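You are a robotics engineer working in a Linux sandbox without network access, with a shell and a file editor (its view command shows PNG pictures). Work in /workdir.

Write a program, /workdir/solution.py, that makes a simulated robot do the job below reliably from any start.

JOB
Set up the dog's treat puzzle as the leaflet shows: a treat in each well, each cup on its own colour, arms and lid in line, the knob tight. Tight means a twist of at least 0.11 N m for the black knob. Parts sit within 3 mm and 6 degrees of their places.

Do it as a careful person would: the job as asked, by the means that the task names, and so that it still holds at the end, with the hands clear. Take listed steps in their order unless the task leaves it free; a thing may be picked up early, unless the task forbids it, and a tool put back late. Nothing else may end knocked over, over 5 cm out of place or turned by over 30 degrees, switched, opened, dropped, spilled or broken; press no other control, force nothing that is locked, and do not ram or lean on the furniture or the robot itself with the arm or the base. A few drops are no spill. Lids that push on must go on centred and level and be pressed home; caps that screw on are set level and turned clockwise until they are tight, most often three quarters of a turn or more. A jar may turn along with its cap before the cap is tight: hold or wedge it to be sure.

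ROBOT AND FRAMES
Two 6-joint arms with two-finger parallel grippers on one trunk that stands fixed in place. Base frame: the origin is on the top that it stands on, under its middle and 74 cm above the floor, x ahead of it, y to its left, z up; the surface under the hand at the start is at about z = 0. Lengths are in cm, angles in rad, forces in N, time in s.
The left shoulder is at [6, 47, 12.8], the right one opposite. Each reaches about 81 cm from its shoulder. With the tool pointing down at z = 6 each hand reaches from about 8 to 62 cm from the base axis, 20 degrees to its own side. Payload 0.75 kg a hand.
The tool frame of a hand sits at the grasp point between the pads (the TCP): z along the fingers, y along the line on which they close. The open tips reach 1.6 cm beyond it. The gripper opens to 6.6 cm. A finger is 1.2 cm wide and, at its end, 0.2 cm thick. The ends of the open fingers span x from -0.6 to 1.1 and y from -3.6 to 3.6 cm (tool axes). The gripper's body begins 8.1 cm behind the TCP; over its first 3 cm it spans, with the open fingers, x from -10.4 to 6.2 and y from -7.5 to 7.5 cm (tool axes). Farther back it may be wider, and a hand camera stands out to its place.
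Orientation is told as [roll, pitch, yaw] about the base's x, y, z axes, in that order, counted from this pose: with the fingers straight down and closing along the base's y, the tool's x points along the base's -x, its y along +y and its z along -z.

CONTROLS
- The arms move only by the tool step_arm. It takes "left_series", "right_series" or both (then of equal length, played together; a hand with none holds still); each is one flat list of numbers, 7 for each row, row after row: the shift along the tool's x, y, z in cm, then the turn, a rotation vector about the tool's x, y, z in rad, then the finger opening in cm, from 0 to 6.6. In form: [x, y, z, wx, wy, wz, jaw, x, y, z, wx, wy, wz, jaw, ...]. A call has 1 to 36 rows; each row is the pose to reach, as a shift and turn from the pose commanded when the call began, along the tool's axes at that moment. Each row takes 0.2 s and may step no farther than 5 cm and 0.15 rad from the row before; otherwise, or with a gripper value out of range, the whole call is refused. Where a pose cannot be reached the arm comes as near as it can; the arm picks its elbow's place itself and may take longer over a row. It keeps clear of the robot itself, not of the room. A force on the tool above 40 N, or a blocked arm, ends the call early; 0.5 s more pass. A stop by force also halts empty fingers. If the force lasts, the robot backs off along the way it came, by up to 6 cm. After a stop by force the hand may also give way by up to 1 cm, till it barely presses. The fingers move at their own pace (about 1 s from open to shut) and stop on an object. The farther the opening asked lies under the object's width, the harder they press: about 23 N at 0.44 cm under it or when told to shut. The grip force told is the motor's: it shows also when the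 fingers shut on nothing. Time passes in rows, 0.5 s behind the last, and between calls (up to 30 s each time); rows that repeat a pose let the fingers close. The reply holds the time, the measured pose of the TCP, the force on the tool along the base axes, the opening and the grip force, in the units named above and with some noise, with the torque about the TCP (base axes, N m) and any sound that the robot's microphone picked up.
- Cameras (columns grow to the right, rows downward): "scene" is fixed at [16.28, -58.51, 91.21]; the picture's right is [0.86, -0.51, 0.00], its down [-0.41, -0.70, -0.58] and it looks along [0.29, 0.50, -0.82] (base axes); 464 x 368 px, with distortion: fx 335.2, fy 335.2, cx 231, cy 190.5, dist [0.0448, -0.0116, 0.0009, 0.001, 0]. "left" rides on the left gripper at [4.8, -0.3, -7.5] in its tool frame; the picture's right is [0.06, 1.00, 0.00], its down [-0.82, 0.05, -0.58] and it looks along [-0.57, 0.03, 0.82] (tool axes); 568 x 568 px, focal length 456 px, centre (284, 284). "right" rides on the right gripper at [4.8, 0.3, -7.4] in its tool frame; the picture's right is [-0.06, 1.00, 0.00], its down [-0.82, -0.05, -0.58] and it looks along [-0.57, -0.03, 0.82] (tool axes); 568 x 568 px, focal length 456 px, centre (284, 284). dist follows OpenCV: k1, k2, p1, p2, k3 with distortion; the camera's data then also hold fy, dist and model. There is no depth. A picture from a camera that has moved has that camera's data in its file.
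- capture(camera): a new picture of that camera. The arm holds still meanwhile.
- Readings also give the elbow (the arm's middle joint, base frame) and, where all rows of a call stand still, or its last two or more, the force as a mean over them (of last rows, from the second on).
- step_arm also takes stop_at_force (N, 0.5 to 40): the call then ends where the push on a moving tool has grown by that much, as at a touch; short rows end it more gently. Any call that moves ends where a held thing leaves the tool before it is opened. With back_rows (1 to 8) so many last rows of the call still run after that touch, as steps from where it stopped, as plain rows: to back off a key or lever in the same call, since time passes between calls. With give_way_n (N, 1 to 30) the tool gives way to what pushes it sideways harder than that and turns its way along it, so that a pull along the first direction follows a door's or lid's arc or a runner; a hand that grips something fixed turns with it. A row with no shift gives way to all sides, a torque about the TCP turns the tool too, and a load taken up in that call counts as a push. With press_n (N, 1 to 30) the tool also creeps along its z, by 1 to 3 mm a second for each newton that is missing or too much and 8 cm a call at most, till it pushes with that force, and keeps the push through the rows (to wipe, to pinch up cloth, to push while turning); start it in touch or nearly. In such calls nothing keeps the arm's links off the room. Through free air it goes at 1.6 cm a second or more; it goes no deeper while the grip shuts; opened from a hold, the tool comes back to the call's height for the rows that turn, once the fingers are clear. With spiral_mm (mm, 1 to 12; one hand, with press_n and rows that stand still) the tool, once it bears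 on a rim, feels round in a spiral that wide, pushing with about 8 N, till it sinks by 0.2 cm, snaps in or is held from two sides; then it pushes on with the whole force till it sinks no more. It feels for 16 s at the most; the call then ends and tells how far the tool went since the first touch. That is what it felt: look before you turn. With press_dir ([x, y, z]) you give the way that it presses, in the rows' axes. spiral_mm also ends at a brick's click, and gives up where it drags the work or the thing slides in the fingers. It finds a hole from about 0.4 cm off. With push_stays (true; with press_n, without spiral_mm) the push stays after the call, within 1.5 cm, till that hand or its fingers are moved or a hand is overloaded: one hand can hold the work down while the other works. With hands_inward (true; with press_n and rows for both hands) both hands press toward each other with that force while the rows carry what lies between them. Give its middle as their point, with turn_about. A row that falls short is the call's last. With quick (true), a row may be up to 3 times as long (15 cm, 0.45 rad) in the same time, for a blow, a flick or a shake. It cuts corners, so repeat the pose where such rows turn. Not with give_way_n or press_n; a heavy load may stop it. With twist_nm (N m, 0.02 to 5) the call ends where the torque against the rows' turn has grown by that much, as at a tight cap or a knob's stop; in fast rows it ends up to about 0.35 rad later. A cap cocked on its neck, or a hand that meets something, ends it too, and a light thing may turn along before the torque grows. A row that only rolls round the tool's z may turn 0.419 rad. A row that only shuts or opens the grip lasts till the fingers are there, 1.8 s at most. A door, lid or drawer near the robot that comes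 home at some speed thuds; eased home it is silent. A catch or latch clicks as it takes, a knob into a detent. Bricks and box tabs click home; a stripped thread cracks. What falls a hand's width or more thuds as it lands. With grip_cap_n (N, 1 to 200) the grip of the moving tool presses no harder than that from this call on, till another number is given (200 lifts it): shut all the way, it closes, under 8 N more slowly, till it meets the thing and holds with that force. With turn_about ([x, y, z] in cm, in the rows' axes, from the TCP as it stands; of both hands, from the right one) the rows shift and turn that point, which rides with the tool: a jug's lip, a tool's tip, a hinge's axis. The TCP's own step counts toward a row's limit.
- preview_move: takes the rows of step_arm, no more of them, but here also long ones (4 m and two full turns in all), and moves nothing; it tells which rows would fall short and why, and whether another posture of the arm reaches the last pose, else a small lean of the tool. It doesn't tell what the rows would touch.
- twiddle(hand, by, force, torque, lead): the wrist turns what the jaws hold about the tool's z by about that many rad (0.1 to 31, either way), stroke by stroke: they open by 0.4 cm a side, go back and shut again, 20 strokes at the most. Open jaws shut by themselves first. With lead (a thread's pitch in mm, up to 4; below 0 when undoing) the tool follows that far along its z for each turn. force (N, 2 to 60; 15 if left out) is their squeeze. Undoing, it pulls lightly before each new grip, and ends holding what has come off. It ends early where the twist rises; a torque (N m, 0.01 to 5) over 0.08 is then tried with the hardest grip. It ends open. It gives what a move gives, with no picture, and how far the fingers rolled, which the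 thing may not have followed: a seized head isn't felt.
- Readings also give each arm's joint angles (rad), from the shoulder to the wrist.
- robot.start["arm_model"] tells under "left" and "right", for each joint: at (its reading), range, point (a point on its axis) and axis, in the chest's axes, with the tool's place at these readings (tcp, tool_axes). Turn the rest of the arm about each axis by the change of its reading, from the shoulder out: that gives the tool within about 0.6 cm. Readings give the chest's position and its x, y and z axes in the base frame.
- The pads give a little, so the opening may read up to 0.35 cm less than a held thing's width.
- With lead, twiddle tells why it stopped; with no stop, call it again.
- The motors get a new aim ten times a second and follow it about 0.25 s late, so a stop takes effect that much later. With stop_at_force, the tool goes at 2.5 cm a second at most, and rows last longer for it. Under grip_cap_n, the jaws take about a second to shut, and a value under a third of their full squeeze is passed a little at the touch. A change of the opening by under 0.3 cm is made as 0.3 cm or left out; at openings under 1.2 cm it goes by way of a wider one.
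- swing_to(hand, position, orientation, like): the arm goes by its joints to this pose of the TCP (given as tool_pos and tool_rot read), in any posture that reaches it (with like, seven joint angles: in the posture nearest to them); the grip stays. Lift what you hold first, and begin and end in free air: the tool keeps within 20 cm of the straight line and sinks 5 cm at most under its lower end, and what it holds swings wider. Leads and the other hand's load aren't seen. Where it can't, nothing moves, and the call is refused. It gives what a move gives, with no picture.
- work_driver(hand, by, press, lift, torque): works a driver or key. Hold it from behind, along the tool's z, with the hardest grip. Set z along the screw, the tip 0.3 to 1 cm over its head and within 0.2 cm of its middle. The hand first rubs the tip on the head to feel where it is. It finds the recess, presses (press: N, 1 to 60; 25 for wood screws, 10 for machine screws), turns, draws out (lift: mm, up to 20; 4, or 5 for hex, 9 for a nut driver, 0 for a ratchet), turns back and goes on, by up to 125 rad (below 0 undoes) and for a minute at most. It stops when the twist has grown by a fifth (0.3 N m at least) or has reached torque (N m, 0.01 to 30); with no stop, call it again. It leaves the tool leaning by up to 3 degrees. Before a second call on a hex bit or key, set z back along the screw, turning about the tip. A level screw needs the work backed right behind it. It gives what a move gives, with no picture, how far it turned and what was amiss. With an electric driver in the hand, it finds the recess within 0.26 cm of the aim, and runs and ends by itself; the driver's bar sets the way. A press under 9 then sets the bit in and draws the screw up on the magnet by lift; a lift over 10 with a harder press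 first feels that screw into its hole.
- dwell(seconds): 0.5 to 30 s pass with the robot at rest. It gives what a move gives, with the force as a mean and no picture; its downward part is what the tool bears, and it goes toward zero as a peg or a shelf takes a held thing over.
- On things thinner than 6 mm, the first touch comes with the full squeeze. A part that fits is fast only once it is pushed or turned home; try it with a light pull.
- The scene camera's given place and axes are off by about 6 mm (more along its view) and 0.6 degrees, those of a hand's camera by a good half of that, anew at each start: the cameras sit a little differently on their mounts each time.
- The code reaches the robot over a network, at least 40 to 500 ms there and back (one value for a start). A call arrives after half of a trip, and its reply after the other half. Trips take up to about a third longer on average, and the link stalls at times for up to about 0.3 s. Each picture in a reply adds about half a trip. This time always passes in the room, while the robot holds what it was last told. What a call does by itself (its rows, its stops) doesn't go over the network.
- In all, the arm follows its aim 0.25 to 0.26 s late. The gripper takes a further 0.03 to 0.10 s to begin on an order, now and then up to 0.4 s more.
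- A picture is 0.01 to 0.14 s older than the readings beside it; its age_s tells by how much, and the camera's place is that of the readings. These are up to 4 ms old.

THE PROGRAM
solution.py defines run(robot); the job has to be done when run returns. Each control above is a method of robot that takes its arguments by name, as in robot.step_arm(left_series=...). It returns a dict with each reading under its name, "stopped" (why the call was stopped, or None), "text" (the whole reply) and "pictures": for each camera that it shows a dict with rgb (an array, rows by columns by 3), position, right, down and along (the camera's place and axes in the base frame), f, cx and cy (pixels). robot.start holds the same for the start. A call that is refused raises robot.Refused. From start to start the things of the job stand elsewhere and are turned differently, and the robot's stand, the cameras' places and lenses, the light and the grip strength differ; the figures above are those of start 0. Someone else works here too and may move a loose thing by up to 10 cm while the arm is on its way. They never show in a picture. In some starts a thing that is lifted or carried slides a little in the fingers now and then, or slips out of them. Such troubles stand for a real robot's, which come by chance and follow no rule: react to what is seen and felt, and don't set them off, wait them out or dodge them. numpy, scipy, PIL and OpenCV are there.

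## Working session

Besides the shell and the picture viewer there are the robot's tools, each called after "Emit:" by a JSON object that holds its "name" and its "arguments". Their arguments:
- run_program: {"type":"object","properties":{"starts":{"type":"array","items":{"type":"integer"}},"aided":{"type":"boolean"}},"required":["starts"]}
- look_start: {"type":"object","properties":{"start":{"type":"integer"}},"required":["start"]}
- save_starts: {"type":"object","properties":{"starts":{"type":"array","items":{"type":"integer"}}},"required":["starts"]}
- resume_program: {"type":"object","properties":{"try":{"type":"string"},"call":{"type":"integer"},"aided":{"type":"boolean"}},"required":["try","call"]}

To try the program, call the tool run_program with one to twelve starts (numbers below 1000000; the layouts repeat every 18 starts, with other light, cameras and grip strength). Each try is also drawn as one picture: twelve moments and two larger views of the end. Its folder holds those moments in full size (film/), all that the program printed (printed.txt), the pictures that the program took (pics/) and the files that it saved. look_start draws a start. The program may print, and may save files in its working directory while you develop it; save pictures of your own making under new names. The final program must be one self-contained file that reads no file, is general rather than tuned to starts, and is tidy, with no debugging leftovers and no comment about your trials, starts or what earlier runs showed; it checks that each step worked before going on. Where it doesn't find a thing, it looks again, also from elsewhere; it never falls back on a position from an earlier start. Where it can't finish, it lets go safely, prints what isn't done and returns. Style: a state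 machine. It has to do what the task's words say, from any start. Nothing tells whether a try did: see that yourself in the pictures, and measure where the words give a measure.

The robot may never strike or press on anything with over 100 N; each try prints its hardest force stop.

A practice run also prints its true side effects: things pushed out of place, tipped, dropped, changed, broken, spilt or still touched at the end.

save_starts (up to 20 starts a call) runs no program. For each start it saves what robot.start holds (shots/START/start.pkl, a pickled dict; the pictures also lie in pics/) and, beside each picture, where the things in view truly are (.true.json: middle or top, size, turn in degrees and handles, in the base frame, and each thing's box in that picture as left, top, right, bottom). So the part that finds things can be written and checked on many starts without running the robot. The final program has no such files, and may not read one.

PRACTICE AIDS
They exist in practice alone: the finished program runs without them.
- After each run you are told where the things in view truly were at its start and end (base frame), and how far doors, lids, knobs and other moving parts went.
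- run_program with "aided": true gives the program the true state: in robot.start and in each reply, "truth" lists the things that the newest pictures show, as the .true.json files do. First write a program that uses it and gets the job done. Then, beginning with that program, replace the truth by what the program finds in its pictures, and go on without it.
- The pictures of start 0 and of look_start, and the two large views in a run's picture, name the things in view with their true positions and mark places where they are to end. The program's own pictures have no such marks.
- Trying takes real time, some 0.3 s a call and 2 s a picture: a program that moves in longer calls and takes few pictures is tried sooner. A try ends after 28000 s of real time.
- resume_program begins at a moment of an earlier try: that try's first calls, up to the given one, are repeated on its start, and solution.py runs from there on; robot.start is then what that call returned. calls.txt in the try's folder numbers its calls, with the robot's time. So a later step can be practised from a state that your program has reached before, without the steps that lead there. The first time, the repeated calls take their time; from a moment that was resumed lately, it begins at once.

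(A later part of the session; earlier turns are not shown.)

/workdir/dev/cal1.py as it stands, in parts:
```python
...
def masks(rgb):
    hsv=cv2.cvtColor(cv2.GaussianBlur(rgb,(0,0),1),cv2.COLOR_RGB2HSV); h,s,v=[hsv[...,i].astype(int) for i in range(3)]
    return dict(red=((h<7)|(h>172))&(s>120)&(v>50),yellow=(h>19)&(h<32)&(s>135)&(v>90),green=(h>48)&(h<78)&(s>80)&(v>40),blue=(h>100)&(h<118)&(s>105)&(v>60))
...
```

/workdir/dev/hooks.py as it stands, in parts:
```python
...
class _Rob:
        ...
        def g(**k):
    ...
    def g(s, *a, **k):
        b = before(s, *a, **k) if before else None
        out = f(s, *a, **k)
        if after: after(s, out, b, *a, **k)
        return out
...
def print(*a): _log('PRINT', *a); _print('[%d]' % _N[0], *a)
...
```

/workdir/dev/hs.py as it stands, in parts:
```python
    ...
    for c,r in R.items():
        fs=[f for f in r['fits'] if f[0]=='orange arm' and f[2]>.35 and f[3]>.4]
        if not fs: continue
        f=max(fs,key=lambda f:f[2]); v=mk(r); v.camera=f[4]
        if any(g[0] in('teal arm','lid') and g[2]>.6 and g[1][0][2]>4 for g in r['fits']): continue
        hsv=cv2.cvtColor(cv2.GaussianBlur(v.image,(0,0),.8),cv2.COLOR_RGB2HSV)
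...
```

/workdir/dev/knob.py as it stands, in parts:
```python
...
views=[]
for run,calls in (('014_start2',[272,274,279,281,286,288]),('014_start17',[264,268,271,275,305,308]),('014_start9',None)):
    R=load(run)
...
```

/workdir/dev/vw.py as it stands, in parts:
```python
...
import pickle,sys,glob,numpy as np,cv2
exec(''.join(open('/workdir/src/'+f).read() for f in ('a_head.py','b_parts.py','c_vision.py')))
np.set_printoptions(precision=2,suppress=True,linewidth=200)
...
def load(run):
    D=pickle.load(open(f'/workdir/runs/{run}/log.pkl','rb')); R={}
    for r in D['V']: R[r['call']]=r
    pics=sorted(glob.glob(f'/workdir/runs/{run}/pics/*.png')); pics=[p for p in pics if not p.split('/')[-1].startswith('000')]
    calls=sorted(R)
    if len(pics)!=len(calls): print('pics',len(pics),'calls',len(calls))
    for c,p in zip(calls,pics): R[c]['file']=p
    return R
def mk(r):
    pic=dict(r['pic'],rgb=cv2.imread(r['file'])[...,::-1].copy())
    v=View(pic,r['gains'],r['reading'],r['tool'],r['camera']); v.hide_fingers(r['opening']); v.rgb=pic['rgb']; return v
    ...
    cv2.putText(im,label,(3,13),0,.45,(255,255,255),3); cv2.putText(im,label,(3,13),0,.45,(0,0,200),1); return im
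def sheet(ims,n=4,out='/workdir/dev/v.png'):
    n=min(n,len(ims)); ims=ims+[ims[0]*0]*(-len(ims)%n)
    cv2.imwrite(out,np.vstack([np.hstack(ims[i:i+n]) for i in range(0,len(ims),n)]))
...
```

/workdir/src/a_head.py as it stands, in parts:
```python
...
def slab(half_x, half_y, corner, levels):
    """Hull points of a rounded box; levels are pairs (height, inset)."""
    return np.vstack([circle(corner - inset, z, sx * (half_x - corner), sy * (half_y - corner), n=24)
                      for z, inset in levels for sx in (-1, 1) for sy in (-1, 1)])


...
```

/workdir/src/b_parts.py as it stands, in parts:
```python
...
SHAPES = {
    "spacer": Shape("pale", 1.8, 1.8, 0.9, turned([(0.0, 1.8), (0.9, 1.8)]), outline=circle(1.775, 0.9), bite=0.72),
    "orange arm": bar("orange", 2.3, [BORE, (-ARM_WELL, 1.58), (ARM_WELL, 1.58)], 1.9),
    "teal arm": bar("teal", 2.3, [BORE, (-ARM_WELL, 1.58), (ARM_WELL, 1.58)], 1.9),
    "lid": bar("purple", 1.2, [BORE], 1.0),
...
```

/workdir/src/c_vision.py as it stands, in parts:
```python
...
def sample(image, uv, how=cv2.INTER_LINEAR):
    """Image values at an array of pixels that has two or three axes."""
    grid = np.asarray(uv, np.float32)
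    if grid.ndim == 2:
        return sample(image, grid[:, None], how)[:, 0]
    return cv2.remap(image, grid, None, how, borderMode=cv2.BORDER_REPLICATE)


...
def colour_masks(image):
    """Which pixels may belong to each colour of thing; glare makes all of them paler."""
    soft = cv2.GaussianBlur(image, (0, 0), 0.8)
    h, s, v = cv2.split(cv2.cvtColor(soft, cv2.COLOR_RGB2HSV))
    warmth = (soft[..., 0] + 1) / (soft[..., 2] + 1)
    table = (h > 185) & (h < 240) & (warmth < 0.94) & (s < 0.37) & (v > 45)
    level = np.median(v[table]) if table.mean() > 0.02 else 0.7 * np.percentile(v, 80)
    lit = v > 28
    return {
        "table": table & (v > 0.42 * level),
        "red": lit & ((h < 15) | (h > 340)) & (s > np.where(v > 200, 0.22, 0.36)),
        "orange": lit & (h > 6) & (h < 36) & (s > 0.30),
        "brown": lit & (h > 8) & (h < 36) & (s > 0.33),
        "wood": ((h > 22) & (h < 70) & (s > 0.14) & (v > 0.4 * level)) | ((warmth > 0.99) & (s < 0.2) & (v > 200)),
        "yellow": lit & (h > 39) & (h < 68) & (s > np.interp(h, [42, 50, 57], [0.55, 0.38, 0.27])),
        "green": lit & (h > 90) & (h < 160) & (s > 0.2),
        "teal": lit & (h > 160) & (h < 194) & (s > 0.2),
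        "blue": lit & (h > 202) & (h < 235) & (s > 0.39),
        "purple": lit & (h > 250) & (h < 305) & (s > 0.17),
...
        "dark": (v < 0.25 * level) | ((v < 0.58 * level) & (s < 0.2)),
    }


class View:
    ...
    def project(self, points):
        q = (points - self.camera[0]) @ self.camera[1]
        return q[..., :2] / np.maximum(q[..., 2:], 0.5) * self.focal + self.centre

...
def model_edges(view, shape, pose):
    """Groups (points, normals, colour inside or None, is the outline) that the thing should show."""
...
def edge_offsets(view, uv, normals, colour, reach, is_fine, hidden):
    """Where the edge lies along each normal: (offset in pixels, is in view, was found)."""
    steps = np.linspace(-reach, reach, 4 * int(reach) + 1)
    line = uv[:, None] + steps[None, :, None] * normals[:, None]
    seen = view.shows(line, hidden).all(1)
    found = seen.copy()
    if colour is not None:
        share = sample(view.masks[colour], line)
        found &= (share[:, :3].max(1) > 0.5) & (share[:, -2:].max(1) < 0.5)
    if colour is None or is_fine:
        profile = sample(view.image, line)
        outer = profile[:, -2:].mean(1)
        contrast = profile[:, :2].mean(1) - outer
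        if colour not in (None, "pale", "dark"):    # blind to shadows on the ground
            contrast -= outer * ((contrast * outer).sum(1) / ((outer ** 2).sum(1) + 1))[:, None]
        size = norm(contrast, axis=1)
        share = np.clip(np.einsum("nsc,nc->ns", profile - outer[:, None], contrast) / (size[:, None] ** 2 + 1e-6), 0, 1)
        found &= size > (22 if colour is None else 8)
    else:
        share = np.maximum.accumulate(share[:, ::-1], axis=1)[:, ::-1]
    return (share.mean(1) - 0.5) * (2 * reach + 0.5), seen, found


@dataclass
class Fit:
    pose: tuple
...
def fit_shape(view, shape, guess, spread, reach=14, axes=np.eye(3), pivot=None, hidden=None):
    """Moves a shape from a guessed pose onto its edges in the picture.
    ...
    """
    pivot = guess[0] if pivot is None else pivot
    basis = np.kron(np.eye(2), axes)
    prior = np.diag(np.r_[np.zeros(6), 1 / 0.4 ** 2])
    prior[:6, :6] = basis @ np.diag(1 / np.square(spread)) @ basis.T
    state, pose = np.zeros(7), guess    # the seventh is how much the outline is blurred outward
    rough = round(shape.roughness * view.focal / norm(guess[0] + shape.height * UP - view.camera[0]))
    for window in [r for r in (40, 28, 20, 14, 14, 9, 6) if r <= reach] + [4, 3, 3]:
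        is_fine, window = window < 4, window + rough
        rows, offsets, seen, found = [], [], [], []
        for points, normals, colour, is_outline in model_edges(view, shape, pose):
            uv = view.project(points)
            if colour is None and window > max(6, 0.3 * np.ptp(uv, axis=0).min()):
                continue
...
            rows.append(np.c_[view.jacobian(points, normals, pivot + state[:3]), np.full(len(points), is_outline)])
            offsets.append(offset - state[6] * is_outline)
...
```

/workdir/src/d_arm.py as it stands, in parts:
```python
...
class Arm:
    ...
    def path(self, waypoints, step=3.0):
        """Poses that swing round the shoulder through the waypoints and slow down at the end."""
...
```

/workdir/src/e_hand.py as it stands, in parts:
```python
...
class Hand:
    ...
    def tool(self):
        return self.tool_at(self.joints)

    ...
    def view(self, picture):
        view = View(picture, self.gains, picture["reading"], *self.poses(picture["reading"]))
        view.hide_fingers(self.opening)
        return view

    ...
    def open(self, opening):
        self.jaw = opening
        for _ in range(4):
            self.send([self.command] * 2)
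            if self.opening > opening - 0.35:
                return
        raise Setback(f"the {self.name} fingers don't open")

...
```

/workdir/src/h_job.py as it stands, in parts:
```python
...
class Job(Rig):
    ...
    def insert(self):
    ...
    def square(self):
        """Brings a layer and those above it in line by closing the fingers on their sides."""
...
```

```bash
cd /workdir && python3 - <<'E'
def sub(f,a,b,n=1):
    s=open('src/'+f).read(); assert s.count(a)>=1,(f,a); open('src/'+f,'w').write(s.replace(a,b,n))
def cut(f,a,b,new):
    s=open('src/'+f).read(); i=s.index(a); j=s.index(b,i) if b else len(s); open('src/'+f,'w').write(s[:i]+new+s[j:])
cut('c_vision.py','    found = seen.copy()','@dataclass\nclass Fit','''    if colour is not None:
        share = sample(view.masks[colour], line)
        starts, ends = share[:, :3].max(1) > 0.5, share[:, -2:].max(1) < 0.5
    if colour is None or is_fine:
        profile = sample(view.image, line)
        outer = profile[:, -2:].mean(1)
        contrast = profile[:, :2].mean(1) - outer
        if colour not in (None, "pale", "dark"):    # blind to shadows on the ground
            contrast -= outer * ((contrast * outer).sum(1) / ((outer ** 2).sum(1) + 1))[:, None]
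        size = norm(contrast, axis=1)
        share = np.clip(np.einsum("nsc,nc->ns", profile - outer[:, None], contrast) / (size[:, None] ** 2 + 1e-6), 0, 1)
        found = size > 22 if colour is None else starts & (size > np.where(ends, 8, 16))
    else:
        share, found = np.maximum.accumulate(share[:, ::-1], axis=1)[:, ::-1], starts & ends
    return (share.mean(1) - 0.5) * (2 * reach + 0.5), seen, seen & found


''')
sub('c_vision.py','"orange": lit & (h > 6) & (h < 36) & (s > 0.30),','"orange": lit & (h > 6) & (h < np.where(v > 225, 46, 36)) & (s > np.interp(h, [29, 35], [0.3, 0.38])),')
sub('c_vision.py','is_fine, window = window < 4, window + rough','is_fine, window = window < 5, window + rough')
E
cat > dev/chamf.py <<'E'
import sys; sys.argv=['x']; sys.path.insert(0,'/workdir/dev')
from vw import *
data={}
for run in ('014_start2','014_start17','017_start6','014_start9','017_start9','017_start0'):
    R=load(run)
    for c,r in R.items():
        for name in ('orange arm','teal arm','lid'):
            fs=[f for f in r['fits'] if f[0]==name and f[2]>.35 and f[3]>.4]
            if fs and c>46 and not (run=='017_start0' and c>90) and not any(g[0] in('teal arm','lid') and g[0]!=name and g[2]>.6 and g[1][0][2]>max(4,fs[0][1][0][2]) for g in r['fits']):
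                v=mk(r); f=max(fs,key=lambda f:f[2]); v.camera=f[4]; data.setdefault(name,[]).append((v,f[1],run,c))
rng=np.random.default_rng(0)
for name,L in data.items():
    sh=SHAPES[name]; H=sh.height
    for hw,ch,cb,cr in ((2.38,0,0,1.2),(2.4,.1,0,1.2),(2.4,.15,0,1.2),(2.4,.2,0,1.2),(2.4,.12,.05,1.2),(2.4,.12,0,1.1),(2.38,.08,0,1.2)):
        s=replace(sh,hull=slab(7.2,hw,cr,[(0,cb),(cb,0),(H-ch,0),(H,ch)]))
        F=[fit_shape(v,s,p,[.3,.3,.3,.01,.01,.03],9) for v,p,*_ in L]; m=np.array([f.match for f in F])
        print(name,len(L),hw,ch,cb,cr,'match %.3f'%m.mean(),np.sort(m)[:4],'dz %.2f'%np.mean([f.twist[2] for f in F]),[L[i][2:] for i in np.argsort(m)[:2]])
E
python3 dev/chamf.py
```

```text
orange arm 60 2.38 0 0 1.2 match 0.913 [0.59 0.63 0.69 0.71] dz 0.03 [('017_start6', 140), ('017_start6', 138)]
orange arm 60 2.4 0.1 0 1.2 match 0.853 [0.56 0.64 0.65 0.67] dz 0.03 [('017_start6', 140), ('017_start6', 138)]
orange arm 60 2.4 0.15 0 1.2 match 0.838 [0.59 0.63 0.64 0.66] dz 0.04 [('017_start6', 140), ('017_start6', 138)]
orange arm 60 2.4 0.2 0 1.2 match 0.831 [0.58 0.62 0.64 0.64] dz 0.05 [('017_start6', 140), ('017_start6', 138)]
orange arm 60 2.4 0.12 0.05 1.2 match 0.846 [0.57 0.64 0.64 0.67] dz 0.03 [('017_start6', 140), ('014_start9', 157)]
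orange arm 60 2.4 0.12 0 1.1 match 0.868 [0.6  0.64 0.67 0.67] dz 0.01 [('014_start9', 157), ('014_start9', 159)]
orange arm 60 2.38 0.08 0 1.2 match 0.897 [0.63 0.63 0.67 0.71] dz 0.04 [('017_start6', 138), ('017_start6', 140)]
teal arm 32 2.38 0 0 1.2 match 0.907 [0.68 0.7  0.71 0.76] dz -0.01 [('017_start6', 212), ('017_start6', 214)]
teal arm 32 2.4 0.1 0 1.2 match 0.871 [0.64 0.69 0.71 0.75] dz -0.00 [('017_start6', 212), ('017_start6', 214)]
teal arm 32 2.4 0.15 0 1.2 match 0.854 [0.64 0.69 0.71 0.75] dz 0.02 [('017_start6', 212), ('017_start6', 214)]
teal arm 32 2.4 0.2 0 1.2 match 0.841 [0.62 0.68 0.72 0.75] dz 0.03 [('017_start6', 212), ('017_start6', 214)]
teal arm 32 2.4 0.12 0.05 1.2 match 0.863 [0.63 0.68 0.72 0.75] dz 0.00 [('017_start6', 212), ('017_start6', 214)]
teal arm 32 2.4 0.12 0 1.1 match 0.877 [0.63 0.69 0.74 0.79] dz 0.00 [('017_start6', 212), ('017_start6', 214)]
teal arm 32 2.38 0.08 0 1.2 match 0.894 [0.66 0.68 0.72 0.76] dz 0.02 [('017_start6', 212), ('017_start6', 214)]
lid 50 2.38 0 0 1.2 match 0.836 [0.61 0.61 0.61 0.62] dz 0.03 [('014_start2', 503), ('017_start6', 747)]
lid 50 2.4 0.1 0 1.2 match 0.838 [0.54 0.56 0.6  0.6 ] dz 0.05 [('017_start6', 716), ('017_start6', 743)]
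lid 50 2.4 0.15 0 1.2 match 0.851 [0.54 0.58 0.63 0.64] dz 0.09 [('017_start6', 716), ('017_start6', 743)]
lid 50 2.4 0.2 0 1.2 match 0.857 [0.56 0.6  0.61 0.63] dz 0.13 [('017_start6', 716), ('017_start6', 743)]
lid 50 2.4 0.12 0.05 1.2 match 0.844 [0.54 0.59 0.63 0.66] dz 0.07 [('017_start6', 716), ('017_start6', 743)]
lid 50 2.4 0.12 0 1.1 match 0.848 [0.56 0.59 0.62 0.63] dz 0.05 [('017_start6', 716), ('017_start6', 743)]
lid 50 2.38 0.08 0 1.2 match 0.858 [0.56 0.62 0.65 0.66] dz 0.09 [('017_start6', 716), ('014_start2', 322)]
```

```bash
cd /workdir && cat > dev/chamf.py <<'E'
import sys; sys.argv=['x']; sys.path.insert(0,'/workdir/dev')
from vw import *
import vw
data={}
for run in ('014_start2','014_start17','017_start6','014_start9','017_start9','017_start0'):
    R=load(run)
    for c,r in R.items():
        for name in ('orange arm','teal arm','lid'):
            fs=[f for f in r['fits'] if f[0]==name and f[2]>.55 and f[3]>.6]
            if fs and c>46 and not (run=='017_start0' and c>90) and r['tool'][0][2]<10 and fs[0][1][0][2]<3.1:
                v=mk(r); f=max(fs,key=lambda f:f[2]); v.camera=f[4]; data.setdefault(name,[]).append((v,f[1],run,c))
def score(name,p,show=False):
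    sh=SHAPES[name]; H=sh.height; hl,hw,ch,cr,rw,rb=p
    s=replace(sh,hull=slab(hl,hw,cr,[(0,0),(H-ch,0),(H,ch)]),holes=[(x,rw if x else rb) for x,_ in sh.holes]); e=[]; dz=[]
    for v,pose,run,c in data[name]:
        f=fit_shape(v,s,pose,[.3,.3,.3,.02,.03,.03],4); q=[]
        for pts,n,col,_ in model_edges(v,s,f.pose):
            off,seen,ok=edge_offsets(v,v.project(pts),n,col,3,True,None); q+=list(np.where(ok,np.minimum(abs(off),2),2)[seen])
        e.append(np.mean(np.square(q))); dz.append(f.pose[0][2])
        if show and v.tool[0][2]<6.5: print('  ',run,c,'%.2f %.2f'%(f.match,e[-1]),f.pose[0][2].round(2),np.degrees(f.twist[3:]).round(1))
    return np.mean(e)
for name in data:
    p=np.array([7.2,2.38,.05,1.2,1.58,.66]); best=score(name,p); print(name,len(data[name]),best)
    for rep in range(2):
        for i,d in ((1,.015),(2,.04),(3,.1),(4,.02),(5,.02),(0,.02)):
            for sg in (1,-1):
                while True:
                    q=p.copy(); q[i]+=sg*d
                    if q[2]<0: break
                    s=score(name,q)
                    if s<best-1e-3: best,p=s,q
                    else: break
    print(name,p.round(3).tolist(),best); score(name,p,name=='orange arm')
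E
time python3 dev/chamf.py
```

```text
orange arm 26 0.45687044
orange arm [7.28, 2.365, 0.01, 1.0, 1.58, 0.66] 0.18832363
   014_start2 74 1.00 0.10 -0.14 [0.3 0.1 0. ]
   014_start2 80 0.99 0.16 2.14 [ 0.4 -0.3 -0. ]
   014_start17 86 0.99 0.11 -0.3 [ 0.3  0.4 -0. ]
   014_start17 92 0.99 0.16 1.89 [ 0.3 -0.  -0. ]
   017_start6 96 1.00 0.09 0.25 [ 0.1 -0.1 -0. ]
   017_start6 102 1.00 0.14 2.3 [0.4 0.  0. ]
   014_start9 88 1.00 0.10 0.04 [0.  0.4 0. ]
   014_start9 95 0.99 0.14 2.39 [0.2 0.4 0. ]
   014_start9 100 0.97 0.22 2.23 [0.1 0.4 0. ]
   014_start9 116 0.98 0.19 0.09 [-0.1 -0.1  0. ]
   014_start9 123 0.96 0.30 2.13 [-0.5 -0.2 -0. ]
   017_start9 81 0.97 0.19 0.08 [-0.2  0.7 -0. ]
   017_start9 86 0.99 0.15 2.54 [0.2 0.2 0. ]
   017_start9 91 0.99 0.22 2.24 [0.3 0.1 0. ]
   017_start9 103 0.99 0.12 0.14 [ 0.  -0.1  0. ]
   017_start9 109 0.94 0.36 2.13 [-0.6 -0.1 -0. ]
   017_start0 77 1.00 0.12 0.12 [0.2 0.1 0. ]
   017_start0 83 0.94 0.36 2.35 [-0.4  0.2 -0.1]
teal arm 11 0.32218412
teal arm [7.26, 2.365, 0.01, 1.1, 1.58, 0.66] 0.19709054
lid 16 0.40949106
lid [7.24, 2.335, 0.09, 1.1, 1.58, 0.64] 0.08005191
real	0m12.738s
user	0m12.098s
sys	0m0.864s
```

```bash
cd /workdir && wc -l src/*.py && cat src/a_head.py src/b_parts.py
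```

```text
   99 src/a_head.py
  129 src/b_parts.py
  304 src/c_vision.py
  184 src/d_arm.py
  226 src/e_hand.py
  228 src/f_scene.py
   85 src/g_rig.py
  529 src/h_job.py
 1784 total
"""Sets up the dog's treat puzzle with two soft arms and their hand cameras.

Lengths are in cm, angles in rad. A pose is a pair (position, rotation matrix); the
origin of a part is the middle of its underside. The arms' readings are some degrees
off, so each hand is calibrated on its own fingers and on the puzzle board, and every
grasp and placement is aimed from a fresh close picture.
"""
from dataclasses import dataclass, field, replace
from itertools import chain, takewhile

import cv2
import numpy as np
from numpy.linalg import norm
from scipy import ndimage
from scipy.spatial.transform import Rotation

# ---------------------------------------------------------------- geometry

UP = np.array([0.0, 0.0, 1.0])
DOWN = np.diag([-1.0, 1.0, -1.0])


def rz(a):
    c, s = np.cos(a), np.sin(a)
    return np.array([[c, -s, 0.0], [s, c, 0.0], [0.0, 0.0, 1.0]])


def ry(a):
    c, s = np.cos(a), np.sin(a)
    return np.array([[c, 0.0, s], [0.0, 1.0, 0.0], [-s, 0.0, c]])


def rexp(w):
    return cv2.Rodrigues(np.array(w, float))[0]


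def rlog(R):
    return Rotation.from_matrix(R).as_rotvec()


def wrap(a, period=2 * np.pi):
    return (a + period / 2) % period - period / 2


def heading(R):
    """Turn about the vertical of a part, or of a tool that points downward."""
    return np.arctan2(-R[0, 1], R[1, 1])


def lean(R):
    return np.arccos(min(1.0, abs(R[2, 2])))


def attitude(yaw, tilt=0.0):
    """Tool axes with level jaws and the fingers tilted towards the heading yaw."""
    return rz(yaw) @ ry(-tilt) @ DOWN


def compose(a, b):
    return a[0] + a[1] @ b[0], a[1] @ b[1]


def invert(a):
    return -a[1].T @ a[0], a[1].T


def apply(pose, points):
    return pose[0] + np.asarray(points) @ pose[1].T


def raised(pose, dz):
    return pose[0] + dz * UP, pose[1]


def backed(tool, distance):
    """The tool's pose, drawn back along its fingers."""
    return tool[0] - distance * tool[1][:, 2], tool[1]


def upright(x, y, z, yaw=0.0):
    return np.array([x, y, z], float), rz(yaw)


def circle(radius, z=0.0, x=0.0, y=0.0, n=48):
    t = np.arange(n) * 2 * np.pi / n
    return np.c_[x + radius * np.cos(t), y + radius * np.sin(t), np.full(n, z)]


def slab(half_x, half_y, corner, levels):
    """Hull points of a rounded box; levels are pairs (height, inset)."""
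    return np.vstack([circle(corner - inset, z, sx * (half_x - corner), sy * (half_y - corner), n=24)
                      for z, inset in levels for sx in (-1, 1) for sy in (-1, 1)])


def turned(levels):
    """Hull points of a round thing; levels are pairs (height, radius)."""
    return np.vstack([circle(radius, z) for z, radius in levels])


# ---------------------------------------------------------------- the things

@dataclass
class Shape:
    colour: str
    half_length: float
    half_width: float
    height: float
    hull: np.ndarray
    outline: np.ndarray = None                      # what shows as its colour, if not the hull
    holes: list = field(default_factory=list)       # (x, radius) of rims in the top face
    spots: list = field(default_factory=list)       # (x, y, colour) of discs on the top face
    bite: float = 1.0                               # fingertips this far below the top
    pad: float = 0.25                               # held this far along the tool's x
    squeeze: float = 15.0                           # N
    roughness: float = 0.0                          # how far flutes stray from the hull

    def __post_init__(self):
        self.is_round = self.half_length == self.half_width
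        if self.is_round:
            self.top = np.vstack([circle(self.half_width * k, self.height, n=n) for k, n in ((1, 16), (0.5, 6))])
        else:
            self.top = np.array([(x, y, self.height) for x in np.linspace(-1, 1, 21) * self.half_length
                                 for y in np.linspace(-1, 1, 7) * self.half_width])


BOARD_TOP = 2.3
POST_TOP = 10.3
KNOB_LOOSE, KNOB_HOME = 9.85, 9.1                   # its underside before and after it is screwed down
RING_TOP = 3.0
TRAY_TOP = 0.4
SPOT_RADIUS = 2.9
SPOTS = {"red": (-11.5, -6.2), "yellow": (11.5, -6.2), "blue": (11.5, 6.2), "green": (-11.5, 6.2)}
ARM_WELL = 4.8
ARM_WELL_DEPTH = 1.8
BORE = (0.0, 0.66)


def bar(colour, height, holes, bite):
    hull = slab(7.2, 2.38, 1.2, [(0.0, 0.0), (height, 0.0)])
    return Shape(colour, 7.2, 2.4, height, hull, holes=holes, bite=bite, squeeze=20.0)


def cup(colour):
    return Shape(colour, 2.3, 2.3, 3.8, turned([(0.0, 2.3), (3.5, 2.3), (3.8, 2.15)]), bite=2.0, squeeze=10.0)


BOARD = Shape("wood", 15.5, 10.0, BOARD_TOP, slab(15.5, 10.0, 2.5, [(0.0, 0.0), (2.15, 0.0), (BOARD_TOP, 0.15)]),
              spots=[(x, y, colour) for colour, (x, y) in SPOTS.items()])
POST = Shape("wood", 0.6, 0.6, POST_TOP, turned([(BOARD_TOP, 0.6), (POST_TOP, 0.6)]))
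SUNK_TREAT = Shape(None, 1.2, 1.2, 1.6, circle(1.17, 1.5))
SHAPES = {
    "spacer": Shape("pale", 1.8, 1.8, 0.9, turned([(0.0, 1.8), (0.9, 1.8)]), outline=circle(1.775, 0.9), bite=0.72),
    "orange arm": bar("orange", 2.3, [BORE, (-ARM_WELL, 1.58), (ARM_WELL, 1.58)], 1.9),
    "teal arm": bar("teal", 2.3, [BORE, (-ARM_WELL, 1.58), (ARM_WELL, 1.58)], 1.9),
    "lid": bar("purple", 1.2, [BORE], 1.0),
    "knob": Shape("dark", 1.7, 1.7, 2.8, turned([(0.0, 1.1), (1.5, 1.65), (2.6, 1.65), (2.8, 1.55)]),
                  bite=1.6, pad=0.0, roughness=0.08),
    "treat": Shape("brown", 1.2, 1.2, 1.6, turned([(0.0, 1.12), (0.1, 1.18), (1.5, 1.18), (1.6, 1.08)]),
                   bite=0.7, squeeze=5.0),
    **{colour + " cup": cup(colour) for colour in SPOTS},
}


@dataclass(eq=False)
class Step:
    """One line of the leaflet: a kind of part and its seat, in the board's frame."""
    name: str
    where: str
    seat: tuple
    entry: float                # from this height down its underside is guided
    rim: float = 0.0            # the fingertips stay above this
    carrier: "Step" = None      # the arm whose well is the seat


def leaflet():
    steps, z = [], BOARD_TOP
    for name in ("spacer", "orange arm", "teal arm", "lid", "knob"):
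        layer = Step(name, "on the post", (0.0, 0.0, KNOB_LOOSE if name == "knob" else z), POST_TOP)
        z += SHAPES[name].height
        steps.append(layer)
        steps += [Step("treat", "in the " + name, (x, 0.0, z - ARM_WELL_DEPTH), z, z, layer)
                  for x, _ in SHAPES[name].holes[1:]]
    steps += [Step("treat", f"in the {colour} well", (x, y, BOARD_TOP), RING_TOP, RING_TOP)
              for colour, (x, y) in SPOTS.items()]
    steps += [Step(colour + " cup", "on its colour", (x, y, BOARD_TOP), BOARD_TOP + SHAPES["treat"].height)
              for colour, (x, y) in SPOTS.items()]
    return steps


FULL_OPENING = 6.6
TIP = np.array([0.3, 0.0, 1.6])                     # between the fingertips, in the tool frame


def finger_edge(opening, side):
    """The corners that outline a finger in its hand's camera, in the tool frame."""
    corners = np.array([[1.74, 1.56, -2.4], [0.815, 0.166, 1.6], [0.815, 0.0, 1.6],
                        [-0.172, 0.0, 1.6], [-1.586, 0.387, -2.4]])
    return (corners + [0.0, opening / 2, 0.0]) * [1.0, side, 1.0]


def tip_level(tool):
    return apply(tool, TIP)[2] - 0.55 * abs(tool[1][2, 0])


def grip_pose(shape, pose, yaw, tilt, along):
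    """The tool's pose when it holds an upright part, some way along it from its middle."""
    axes = attitude(yaw, tilt)
    middle = pose[0] + along * rz(yaw)[:, 0] + (shape.height - shape.bite / 2 + 0.45 * abs(np.sin(tilt))) * UP
    return middle - axes @ [shape.pad, 0.0, TIP[2] - shape.bite / 2 / np.cos(tilt)], axes


def gripper_gap(points, tool, opening):
    """Least distance from points to the fingers, the gripper's body and its camera."""
    x, y, z = apply(invert(tool), points[points[:, 2] > tip_level(tool) - 0.05]).T
    y, back = np.abs(y), TIP[2] - z
    fingers = [-back, back - 10, opening / 2 - y, y - opening / 2 - 0.2 - 0.37 * back,
               x - 0.9 - 0.25 * back, -0.3 - 0.36 * back - x]
    body = [z + 8.1, -24 - z, y - 7.5, x - 6.2, -10.4 - x]
    camera = [z + 6.5, -14 - z, y - 2.5, x - 7.5, 3.0 - x]
    return min(np.max(sides, axis=0).min(initial=20.0) for sides in (fingers, body, camera))


def part_gap(points, shape, pose):
    """Least distance from points to a carried part."""
    x, y, z = apply(invert(pose), points).T
    return np.max([np.abs(x) - shape.half_length, np.abs(y) - shape.half_width, -z], axis=0).min(initial=20.0)
```

```bash
cd /workdir && cat src/c_vision.py
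```

```text
# ---------------------------------------------------------------- vision

TABLE_TINT = np.array([0.80, 0.91, 1.0])


def sample(image, uv, how=cv2.INTER_LINEAR):
    """Image values at an array of pixels that has two or three axes."""
    grid = np.asarray(uv, np.float32)
    if grid.ndim == 2:
        return sample(image, grid[:, None], how)[:, 0]
    return cv2.remap(image, grid, None, how, borderMode=cv2.BORDER_REPLICATE)


def table_gains(pictures):
    """White balance that gives the table, which fills most of these pictures, its own tint."""
    pixels = np.vstack([p["rgb"][:300:4, 120:450:4].reshape(-1, 3) for p in pictures]).astype(float)
    pixels = pixels[(pixels.min(1) > 70) & (pixels.max(1) < 245)]
    gains = TABLE_TINT / np.median(pixels / pixels[:, 2:], axis=0)
    return gains / gains.mean()


def colour_masks(image):
    """Which pixels may belong to each colour of thing; glare makes all of them paler."""
    soft = cv2.GaussianBlur(image, (0, 0), 0.8)
    h, s, v = cv2.split(cv2.cvtColor(soft, cv2.COLOR_RGB2HSV))
    warmth = (soft[..., 0] + 1) / (soft[..., 2] + 1)
    table = (h > 185) & (h < 240) & (warmth < 0.94) & (s < 0.37) & (v > 45)
    level = np.median(v[table]) if table.mean() > 0.02 else 0.7 * np.percentile(v, 80)
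    lit = v > 28
    return {
        "table": table & (v > 0.42 * level),
        "red": lit & ((h < 15) | (h > 340)) & (s > np.where(v > 200, 0.22, 0.36)),
        "orange": lit & (h > 6) & (h < np.where(v > 225, 46, 36)) & (s > np.interp(h, [29, 35], [0.3, 0.38])),
        "brown": lit & (h > 8) & (h < 36) & (s > 0.33),
        "wood": ((h > 22) & (h < 70) & (s > 0.14) & (v > 0.4 * level)) | ((warmth > 0.99) & (s < 0.2) & (v > 200)),
        "yellow": lit & (h > 39) & (h < 68) & (s > np.interp(h, [42, 50, 57], [0.55, 0.38, 0.27])),
        "green": lit & (h > 90) & (h < 160) & (s > 0.2),
        "teal": lit & (h > 160) & (h < 194) & (s > 0.2),
        "blue": lit & (h > 202) & (h < 235) & (s > 0.39),
        "purple": lit & (h > 250) & (h < 305) & (s > 0.17),
        "pale": (warmth > np.where(v > 225, 0.915, 0.95)) & (s < 0.22) & (v > 0.75 * level),
        "dark": (v < 0.25 * level) | ((v < 0.58 * level) & (s < 0.2)),
    }


class View:
    """A picture with the poses of its camera and of the tool that carries it."""

    def __init__(self, picture, gains, reading, tool, camera):
        self.reading, self.tool, self.camera = reading, tool, camera
        self.image = np.minimum(picture["rgb"] * gains, 255 * gains.min()).astype(np.float32)
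        self.focal = picture["f"]
        self.centre = np.array([picture["cx"], picture["cy"]]) - 0.5
        self.size = np.array(self.image.shape[1::-1])
        self.masks = {name: mask.astype(np.float32) for name, mask in colour_masks(self.image).items()}
        self.hidden = np.zeros(self.image.shape[:2], np.uint8)

    def project(self, points):
        q = (points - self.camera[0]) @ self.camera[1]
        return q[..., :2] / np.maximum(q[..., 2:], 0.5) * self.focal + self.centre

    def on_plane(self, uv, z):
        rays = np.c_[(uv - self.centre) / self.focal, np.ones(len(uv))] @ self.camera[1].T
        return self.camera[0] + rays * ((z - self.camera[0][2]) / np.minimum(rays[:, 2:], -0.05))

    def cover(self, points, margin=0, onto=None):
        """Mask of the convex body with these points."""
        mask = np.zeros_like(self.hidden) if onto is None else onto
        hull = cv2.convexHull(np.clip(self.project(points), -8000, 8000).round().astype(np.int32))
        cv2.fillConvexPoly(mask, hull, 1)
        if margin:
            cv2.polylines(mask, [hull], True, 1, 2 * margin)
        return mask

    def hide_fingers(self, opening):
        for side in (-1, 1):
            edge = finger_edge(opening, side)
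            far = np.vstack([edge[0] + 0.95 * (edge[0] - edge[1]), edge[4] + 1.6 * (edge[4] - edge[3])])
            self.cover(apply(self.tool, np.vstack([edge, far, far + [0.0, 3.0 * side, 0.0]])), 4, self.hidden)

    def shows(self, uv, hidden=None):
        inside = np.all((uv > 1) & (uv < self.size - 2), axis=-1)
        return inside & (sample(self.hidden if hidden is None else hidden, uv, cv2.INTER_NEAREST) == 0)

    def jacobian(self, points, normals, pivot):
        """How points move along picture normals when they are shifted, and turned about a pivot."""
        q = (points - self.camera[0]) @ self.camera[1]
        g = np.c_[normals, -(normals * q[:, :2]).sum(1) / q[:, 2]] * (self.focal / q[:, 2:])
        g = g @ self.camera[1].T
        return np.c_[g, np.cross(points - pivot, g)]


def loop_edges(view, loop, count):
    """Even samples of a closed convex loop of points, with outward normals in the picture."""
    loop = np.vstack([loop, loop[:1]])
    along = np.r_[0.0, np.cumsum(norm(np.diff(loop, axis=0), axis=1))]
    at = (np.arange(count) + 0.5) / count * along[-1]
    points, ahead = (np.column_stack([np.interp(t, along, c) for c in loop.T]) for t in (at, at + 1e-3))
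    front = (points - view.camera[0]) @ view.camera[1][:, 2] > 1.5
    uv = view.project(points)
    step = view.project(ahead) - uv
    normals = np.c_[step[:, 1], -step[:, 0]] / (norm(step, axis=1, keepdims=True) + 1e-12)
    normals *= np.sign(((uv - uv.mean(0)) * normals).sum(1))[:, None]
    return points[front], normals[front]


def model_edges(view, shape, pose):
    """Groups (points, normals, colour inside or None, is the outline) that the thing should show."""
    body = apply(pose, shape.hull if shape.outline is None else shape.outline)
    hull = cv2.convexHull(view.project(body).astype(np.float32), returnPoints=False)[:, 0]
    points, normals = loop_edges(view, body[hull], 60 if shape.is_round else 140)
    if shape.spots:
        top = points[:, 2] > pose[0][2] + 0.8 * shape.height
        points, normals = points[top], normals[top]
    groups = [(points, normals, shape.colour, True)]
    for x, radius in shape.holes:
        groups.append((*loop_edges(view, apply(pose, circle(radius, shape.height, x)), 36), None, False))
    for x, y, colour in shape.spots:
        groups.append((*loop_edges(view, apply(pose, circle(SPOT_RADIUS, shape.height, x, y)), 48), colour, False))
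    return [group for group in groups if len(group[0])]


def edge_offsets(view, uv, normals, colour, reach, is_fine, hidden):
    """Where the edge lies along each normal: (offset in pixels, is in view, was found)."""
    steps = np.linspace(-reach, reach, 4 * int(reach) + 1)
    line = uv[:, None] + steps[None, :, None] * normals[:, None]
    seen = view.shows(line, hidden).all(1)
    if colour is not None:
        share = sample(view.masks[colour], line)
        starts, ends = share[:, :3].max(1) > 0.5, share[:, -2:].max(1) < 0.5
    if colour is None or is_fine:
        profile = sample(view.image, line)
        outer = profile[:, -2:].mean(1)
        contrast = profile[:, :2].mean(1) - outer
        if colour not in (None, "pale", "dark"):    # blind to shadows on the ground
            contrast -= outer * ((contrast * outer).sum(1) / ((outer ** 2).sum(1) + 1))[:, None]
        size = norm(contrast, axis=1)
        share = np.clip(np.einsum("nsc,nc->ns", profile - outer[:, None], contrast) / (size[:, None] ** 2 + 1e-6), 0, 1)
        found = size > 22 if colour is None else starts & (size > np.where(ends, 8, 16))
    else:
        share, found = np.maximum.accumulate(share[:, ::-1], axis=1)[:, ::-1], starts & ends
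    return (share.mean(1) - 0.5) * (2 * reach + 0.5), seen, seen & found


@dataclass
class Fit:
    pose: tuple
    twist: np.ndarray           # shift and turn from the guess, about the pivot
    information: np.ndarray     # of the twist, from the picture alone
    seen: float                 # share of the model's edges that is in view
    match: float                # share of those that the picture bears out

    def slack(self, lever):
        """How far the picture leaves a thing open to slide or, at a lever, to turn on its plane."""
        scale = np.array([1.0, 1.0, 1 / lever])
        planar = self.information[np.ix_([0, 1, 5], [0, 1, 5])] * np.outer(scale, scale)
        return max(np.linalg.eigvalsh(planar)[0], 1e-6) ** -0.5


def fit_shape(view, shape, guess, spread, reach=14, axes=np.eye(3), pivot=None, hidden=None):
    """Moves a shape from a guessed pose onto its edges in the picture.

    spread holds the expected errors of the guess: three shifts and three turns along axes.
    """
    pivot = guess[0] if pivot is None else pivot
    basis = np.kron(np.eye(2), axes)
    prior = np.diag(np.r_[np.zeros(6), 1 / 0.4 ** 2])
    prior[:6, :6] = basis @ np.diag(1 / np.square(spread)) @ basis.T
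    state, pose = np.zeros(7), guess    # the seventh is how much the outline is blurred outward
    rough = round(shape.roughness * view.focal / norm(guess[0] + shape.height * UP - view.camera[0]))
    for window in [r for r in (40, 28, 20, 14, 14, 9, 6) if r <= reach] + [4, 3, 3]:
        is_fine, window = window < 5, window + rough
        rows, offsets, seen, found = [], [], [], []
        for points, normals, colour, is_outline in model_edges(view, shape, pose):
            uv = view.project(points)
            if colour is None and window > max(6, 0.3 * np.ptp(uv, axis=0).min()):
                continue
            offset, in_view, ok = edge_offsets(view, uv, normals, colour, window, is_fine, hidden)
            rows.append(np.c_[view.jacobian(points, normals, pivot + state[:3]), np.full(len(points), is_outline)])
            offsets.append(offset - state[6] * is_outline)
            seen.append(in_view)
            found.append(ok)
        if not rows:
            return Fit(guess, np.zeros(6), np.zeros((6, 6)), 0.0, 0.0)
        rows, offsets, seen, found = map(np.concatenate, (rows, offsets, seen, found))
        step, noise = np.zeros(7), max(1.0, window / 5, rough)
        for scale in (window, window / 2, window / 4, window / 4):
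            weights = found / (1 + ((offsets - rows @ step) / (scale + rough)) ** 2) / noise ** 2
            information = rows.T @ (rows * weights[:, None])
            step = np.linalg.solve(information + prior, rows.T @ (weights * offsets) - prior @ state)
        state += step
        turn = rexp(state[3:6])
        pose = pivot + state[:3] + turn @ (guess[0] - pivot), turn @ guess[1]
    good = found & (np.abs(offsets - rows @ step) < 1.3 + rough)
    information = information[:6, :6] - np.outer(information[:6, 6], information[6, :6]) / (information + prior)[6, 6]
    return Fit(pose, state[:6], information, seen.mean(), good.sum() / max(seen.sum(), 1))


def blobs(view, colour, z, least_area, hidden):
    """Patches of a colour, each as points on the plane at height z, with its area there."""
    mask = cv2.morphologyEx(np.uint8(view.masks[colour] * (hidden == 0)), cv2.MORPH_OPEN, np.ones((3, 3)))
    for contour in cv2.findContours(mask, cv2.RETR_CCOMP, cv2.CHAIN_APPROX_NONE)[0]:
        if len(contour) > 24 and cv2.contourArea(contour, True) < 0:
            rim = np.float32(view.on_plane(contour[:, 0].astype(float), z)[:, :2])
            area = cv2.contourArea(rim)
            if area > least_area and np.abs(rim).max() < 110:
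                yield rim, area


def share_of(view, colour, points, hidden=None):
    """Share of those points in view that show a colour; 0 if there are hardly any."""
    uv = view.project(points)
    seen = view.shows(uv, hidden)
    return sample(view.masks[colour], uv)[seen].mean() if seen.sum() >= 4 else 0.0


def share_around(view, colour, shape, pose, hidden):
    """Share of a colour in a band round a thing."""
    body = apply(pose, shape.hull)
    width = max(2, round(0.5 * view.focal / norm(pose[0] - view.camera[0])))
    band = (view.cover(body, 2 * width) > view.cover(body, width)) & (hidden == 0)
    return view.masks[colour][band].mean() if band.any() else 0.0


def fit_standing(view, shape, guess, slack, hidden):
    """Fits an upright thing that is expected within slack of a pose."""
    reach = view.focal * min(slack, 0.9) / norm(guess[0] - view.camera[0])
    spread = [2 * slack, 2 * slack, 0.15, 1e-3, 1e-3, 1e-3 if shape.is_round else 0.3 * slack]
    return fit_shape(view, shape, guess, spread, reach, hidden=hidden)


def find_parts(view, name, z, hidden):
    """Fits of all upright parts of a kind that the picture shows standing at height z."""
    shape = SHAPES[name]
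    footprint = 4 * shape.half_length * shape.half_width
    level = shape.height * (1.0 if shape.outline is not None else 0.6)
    fits = []
    for rim, area in blobs(view, shape.colour, z + level, 0.3 * footprint, hidden):
        (x, y), (a, b), angle = cv2.minAreaRect(rim)
        if area > 4 * footprint or max(a, b) > 2 * shape.half_length + 3 * shape.height:
            continue
        yaw, unseen = np.radians(angle + 90 * (b > a)), shape.half_length - max(a, b) / 2
        shifts = (-unseen, 0.0, unseen) if unseen > 0.4 and not shape.is_round else (0.0,)
        guesses = [upright(x + shift * np.cos(yaw), y + shift * np.sin(yaw), z, yaw) for shift in shifts]
        best = max((fit_standing(view, shape, guess, 1.0, hidden) for guess in guesses), key=lambda fit: fit.match)
        if best.match > 0.6 and best.seen > 0.45 and abs(best.twist[2]) < 0.7:
            fits.append(best)
    return fits


def board_spots(view, hidden):
    """The coloured discs on wood: (area, middle, place on the board)."""
    for colour, place in SPOTS.items():
        for rim, area in blobs(view, colour, BOARD_TOP, 7.0, hidden):
            middle, radius = cv2.minEnclosingCircle(rim)
            if radius < 5.5 and share_of(view, "wood", circle(radius + 0.4, BOARD_TOP, *middle), hidden) > 0.45:
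                yield area, np.array(middle), np.array(place)


def guess_board(spots):
    """Board poses that pairs of discs suggest."""
    spots = sorted(spots, key=lambda spot: -spot[0])
    for i, (_, a, place_a) in enumerate(spots):
        for _, b, place_b in spots[:i]:
            apart, true_apart = complex(*(a - b)), complex(*(place_a - place_b))
            if abs(true_apart) > 0 and abs(abs(apart / true_apart) - 1) < 0.2:
                yaw = np.angle(apart / true_apart)
                yield upright(*((a + b) / 2 - rz(yaw)[:2, :2] @ (place_a + place_b) / 2), 0.0, yaw)


def fit_mount(view, opening):
    """The camera's shift on its mount, from the outline of the open fingers; None if unclear.

    The view has the tool frame for its world.
    """
    grey = view.image.max(2)
    home, shift, share = view.camera, np.zeros(3), np.linspace(0.08, 0.92, 16)[:, None]
    for reach in (45, 30, 15, 8, 4, 3, 3):
        view.camera = home[0] + shift, home[1]
        rows, offsets = [], []
        for side in (-1, 1):
            corners = finger_edge(opening, side)
            for k in (0, 2, 3):
                a, b = corners[k], corners[k + 1]
                points = a + share * (b - a)
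                step = np.diff(view.project(np.array([a, b])), axis=0)[0]
                normals = np.tile(side * np.array([-step[1], step[0]]) / norm(step), (len(points), 1))
                steps = np.linspace(-reach, reach, 4 * reach + 1)
                line = view.project(points)[:, None] + steps[None, :, None] * normals[:, None]
                profile = sample(grey, line)
                dark, light = profile[:, :2].mean(1, keepdims=True), profile[:, -2:].mean(1, keepdims=True)
                ok = view.shows(line).all(1) & (dark[:, 0] < 0.55 * light[:, 0]) & (light[:, 0] > 70)
                inside = np.clip((light - profile) / (light - dark + 1e-6), 0, 1)
                inside = inside > 0.5 if reach > 4 else inside
                rows.append(-view.jacobian(points, normals, np.zeros(3))[ok, :3])
                offsets.append(((inside.mean(1) - 0.5) * (2 * reach + 0.5))[ok])
        rows, offsets, step = np.vstack(rows), np.concatenate(offsets), np.zeros(3)
        for scale in (reach, reach / 2, reach / 4):
            weights = 1 / (1 + ((offsets - rows @ step) / scale) ** 2)
            step = np.linalg.solve(rows.T @ (rows * weights[:, None]) + 5 * np.eye(3), rows.T @ (weights * offsets))
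        shift += step
    return shift if np.sum(np.abs(offsets - rows @ step) < 1.2) > 55 else None
```

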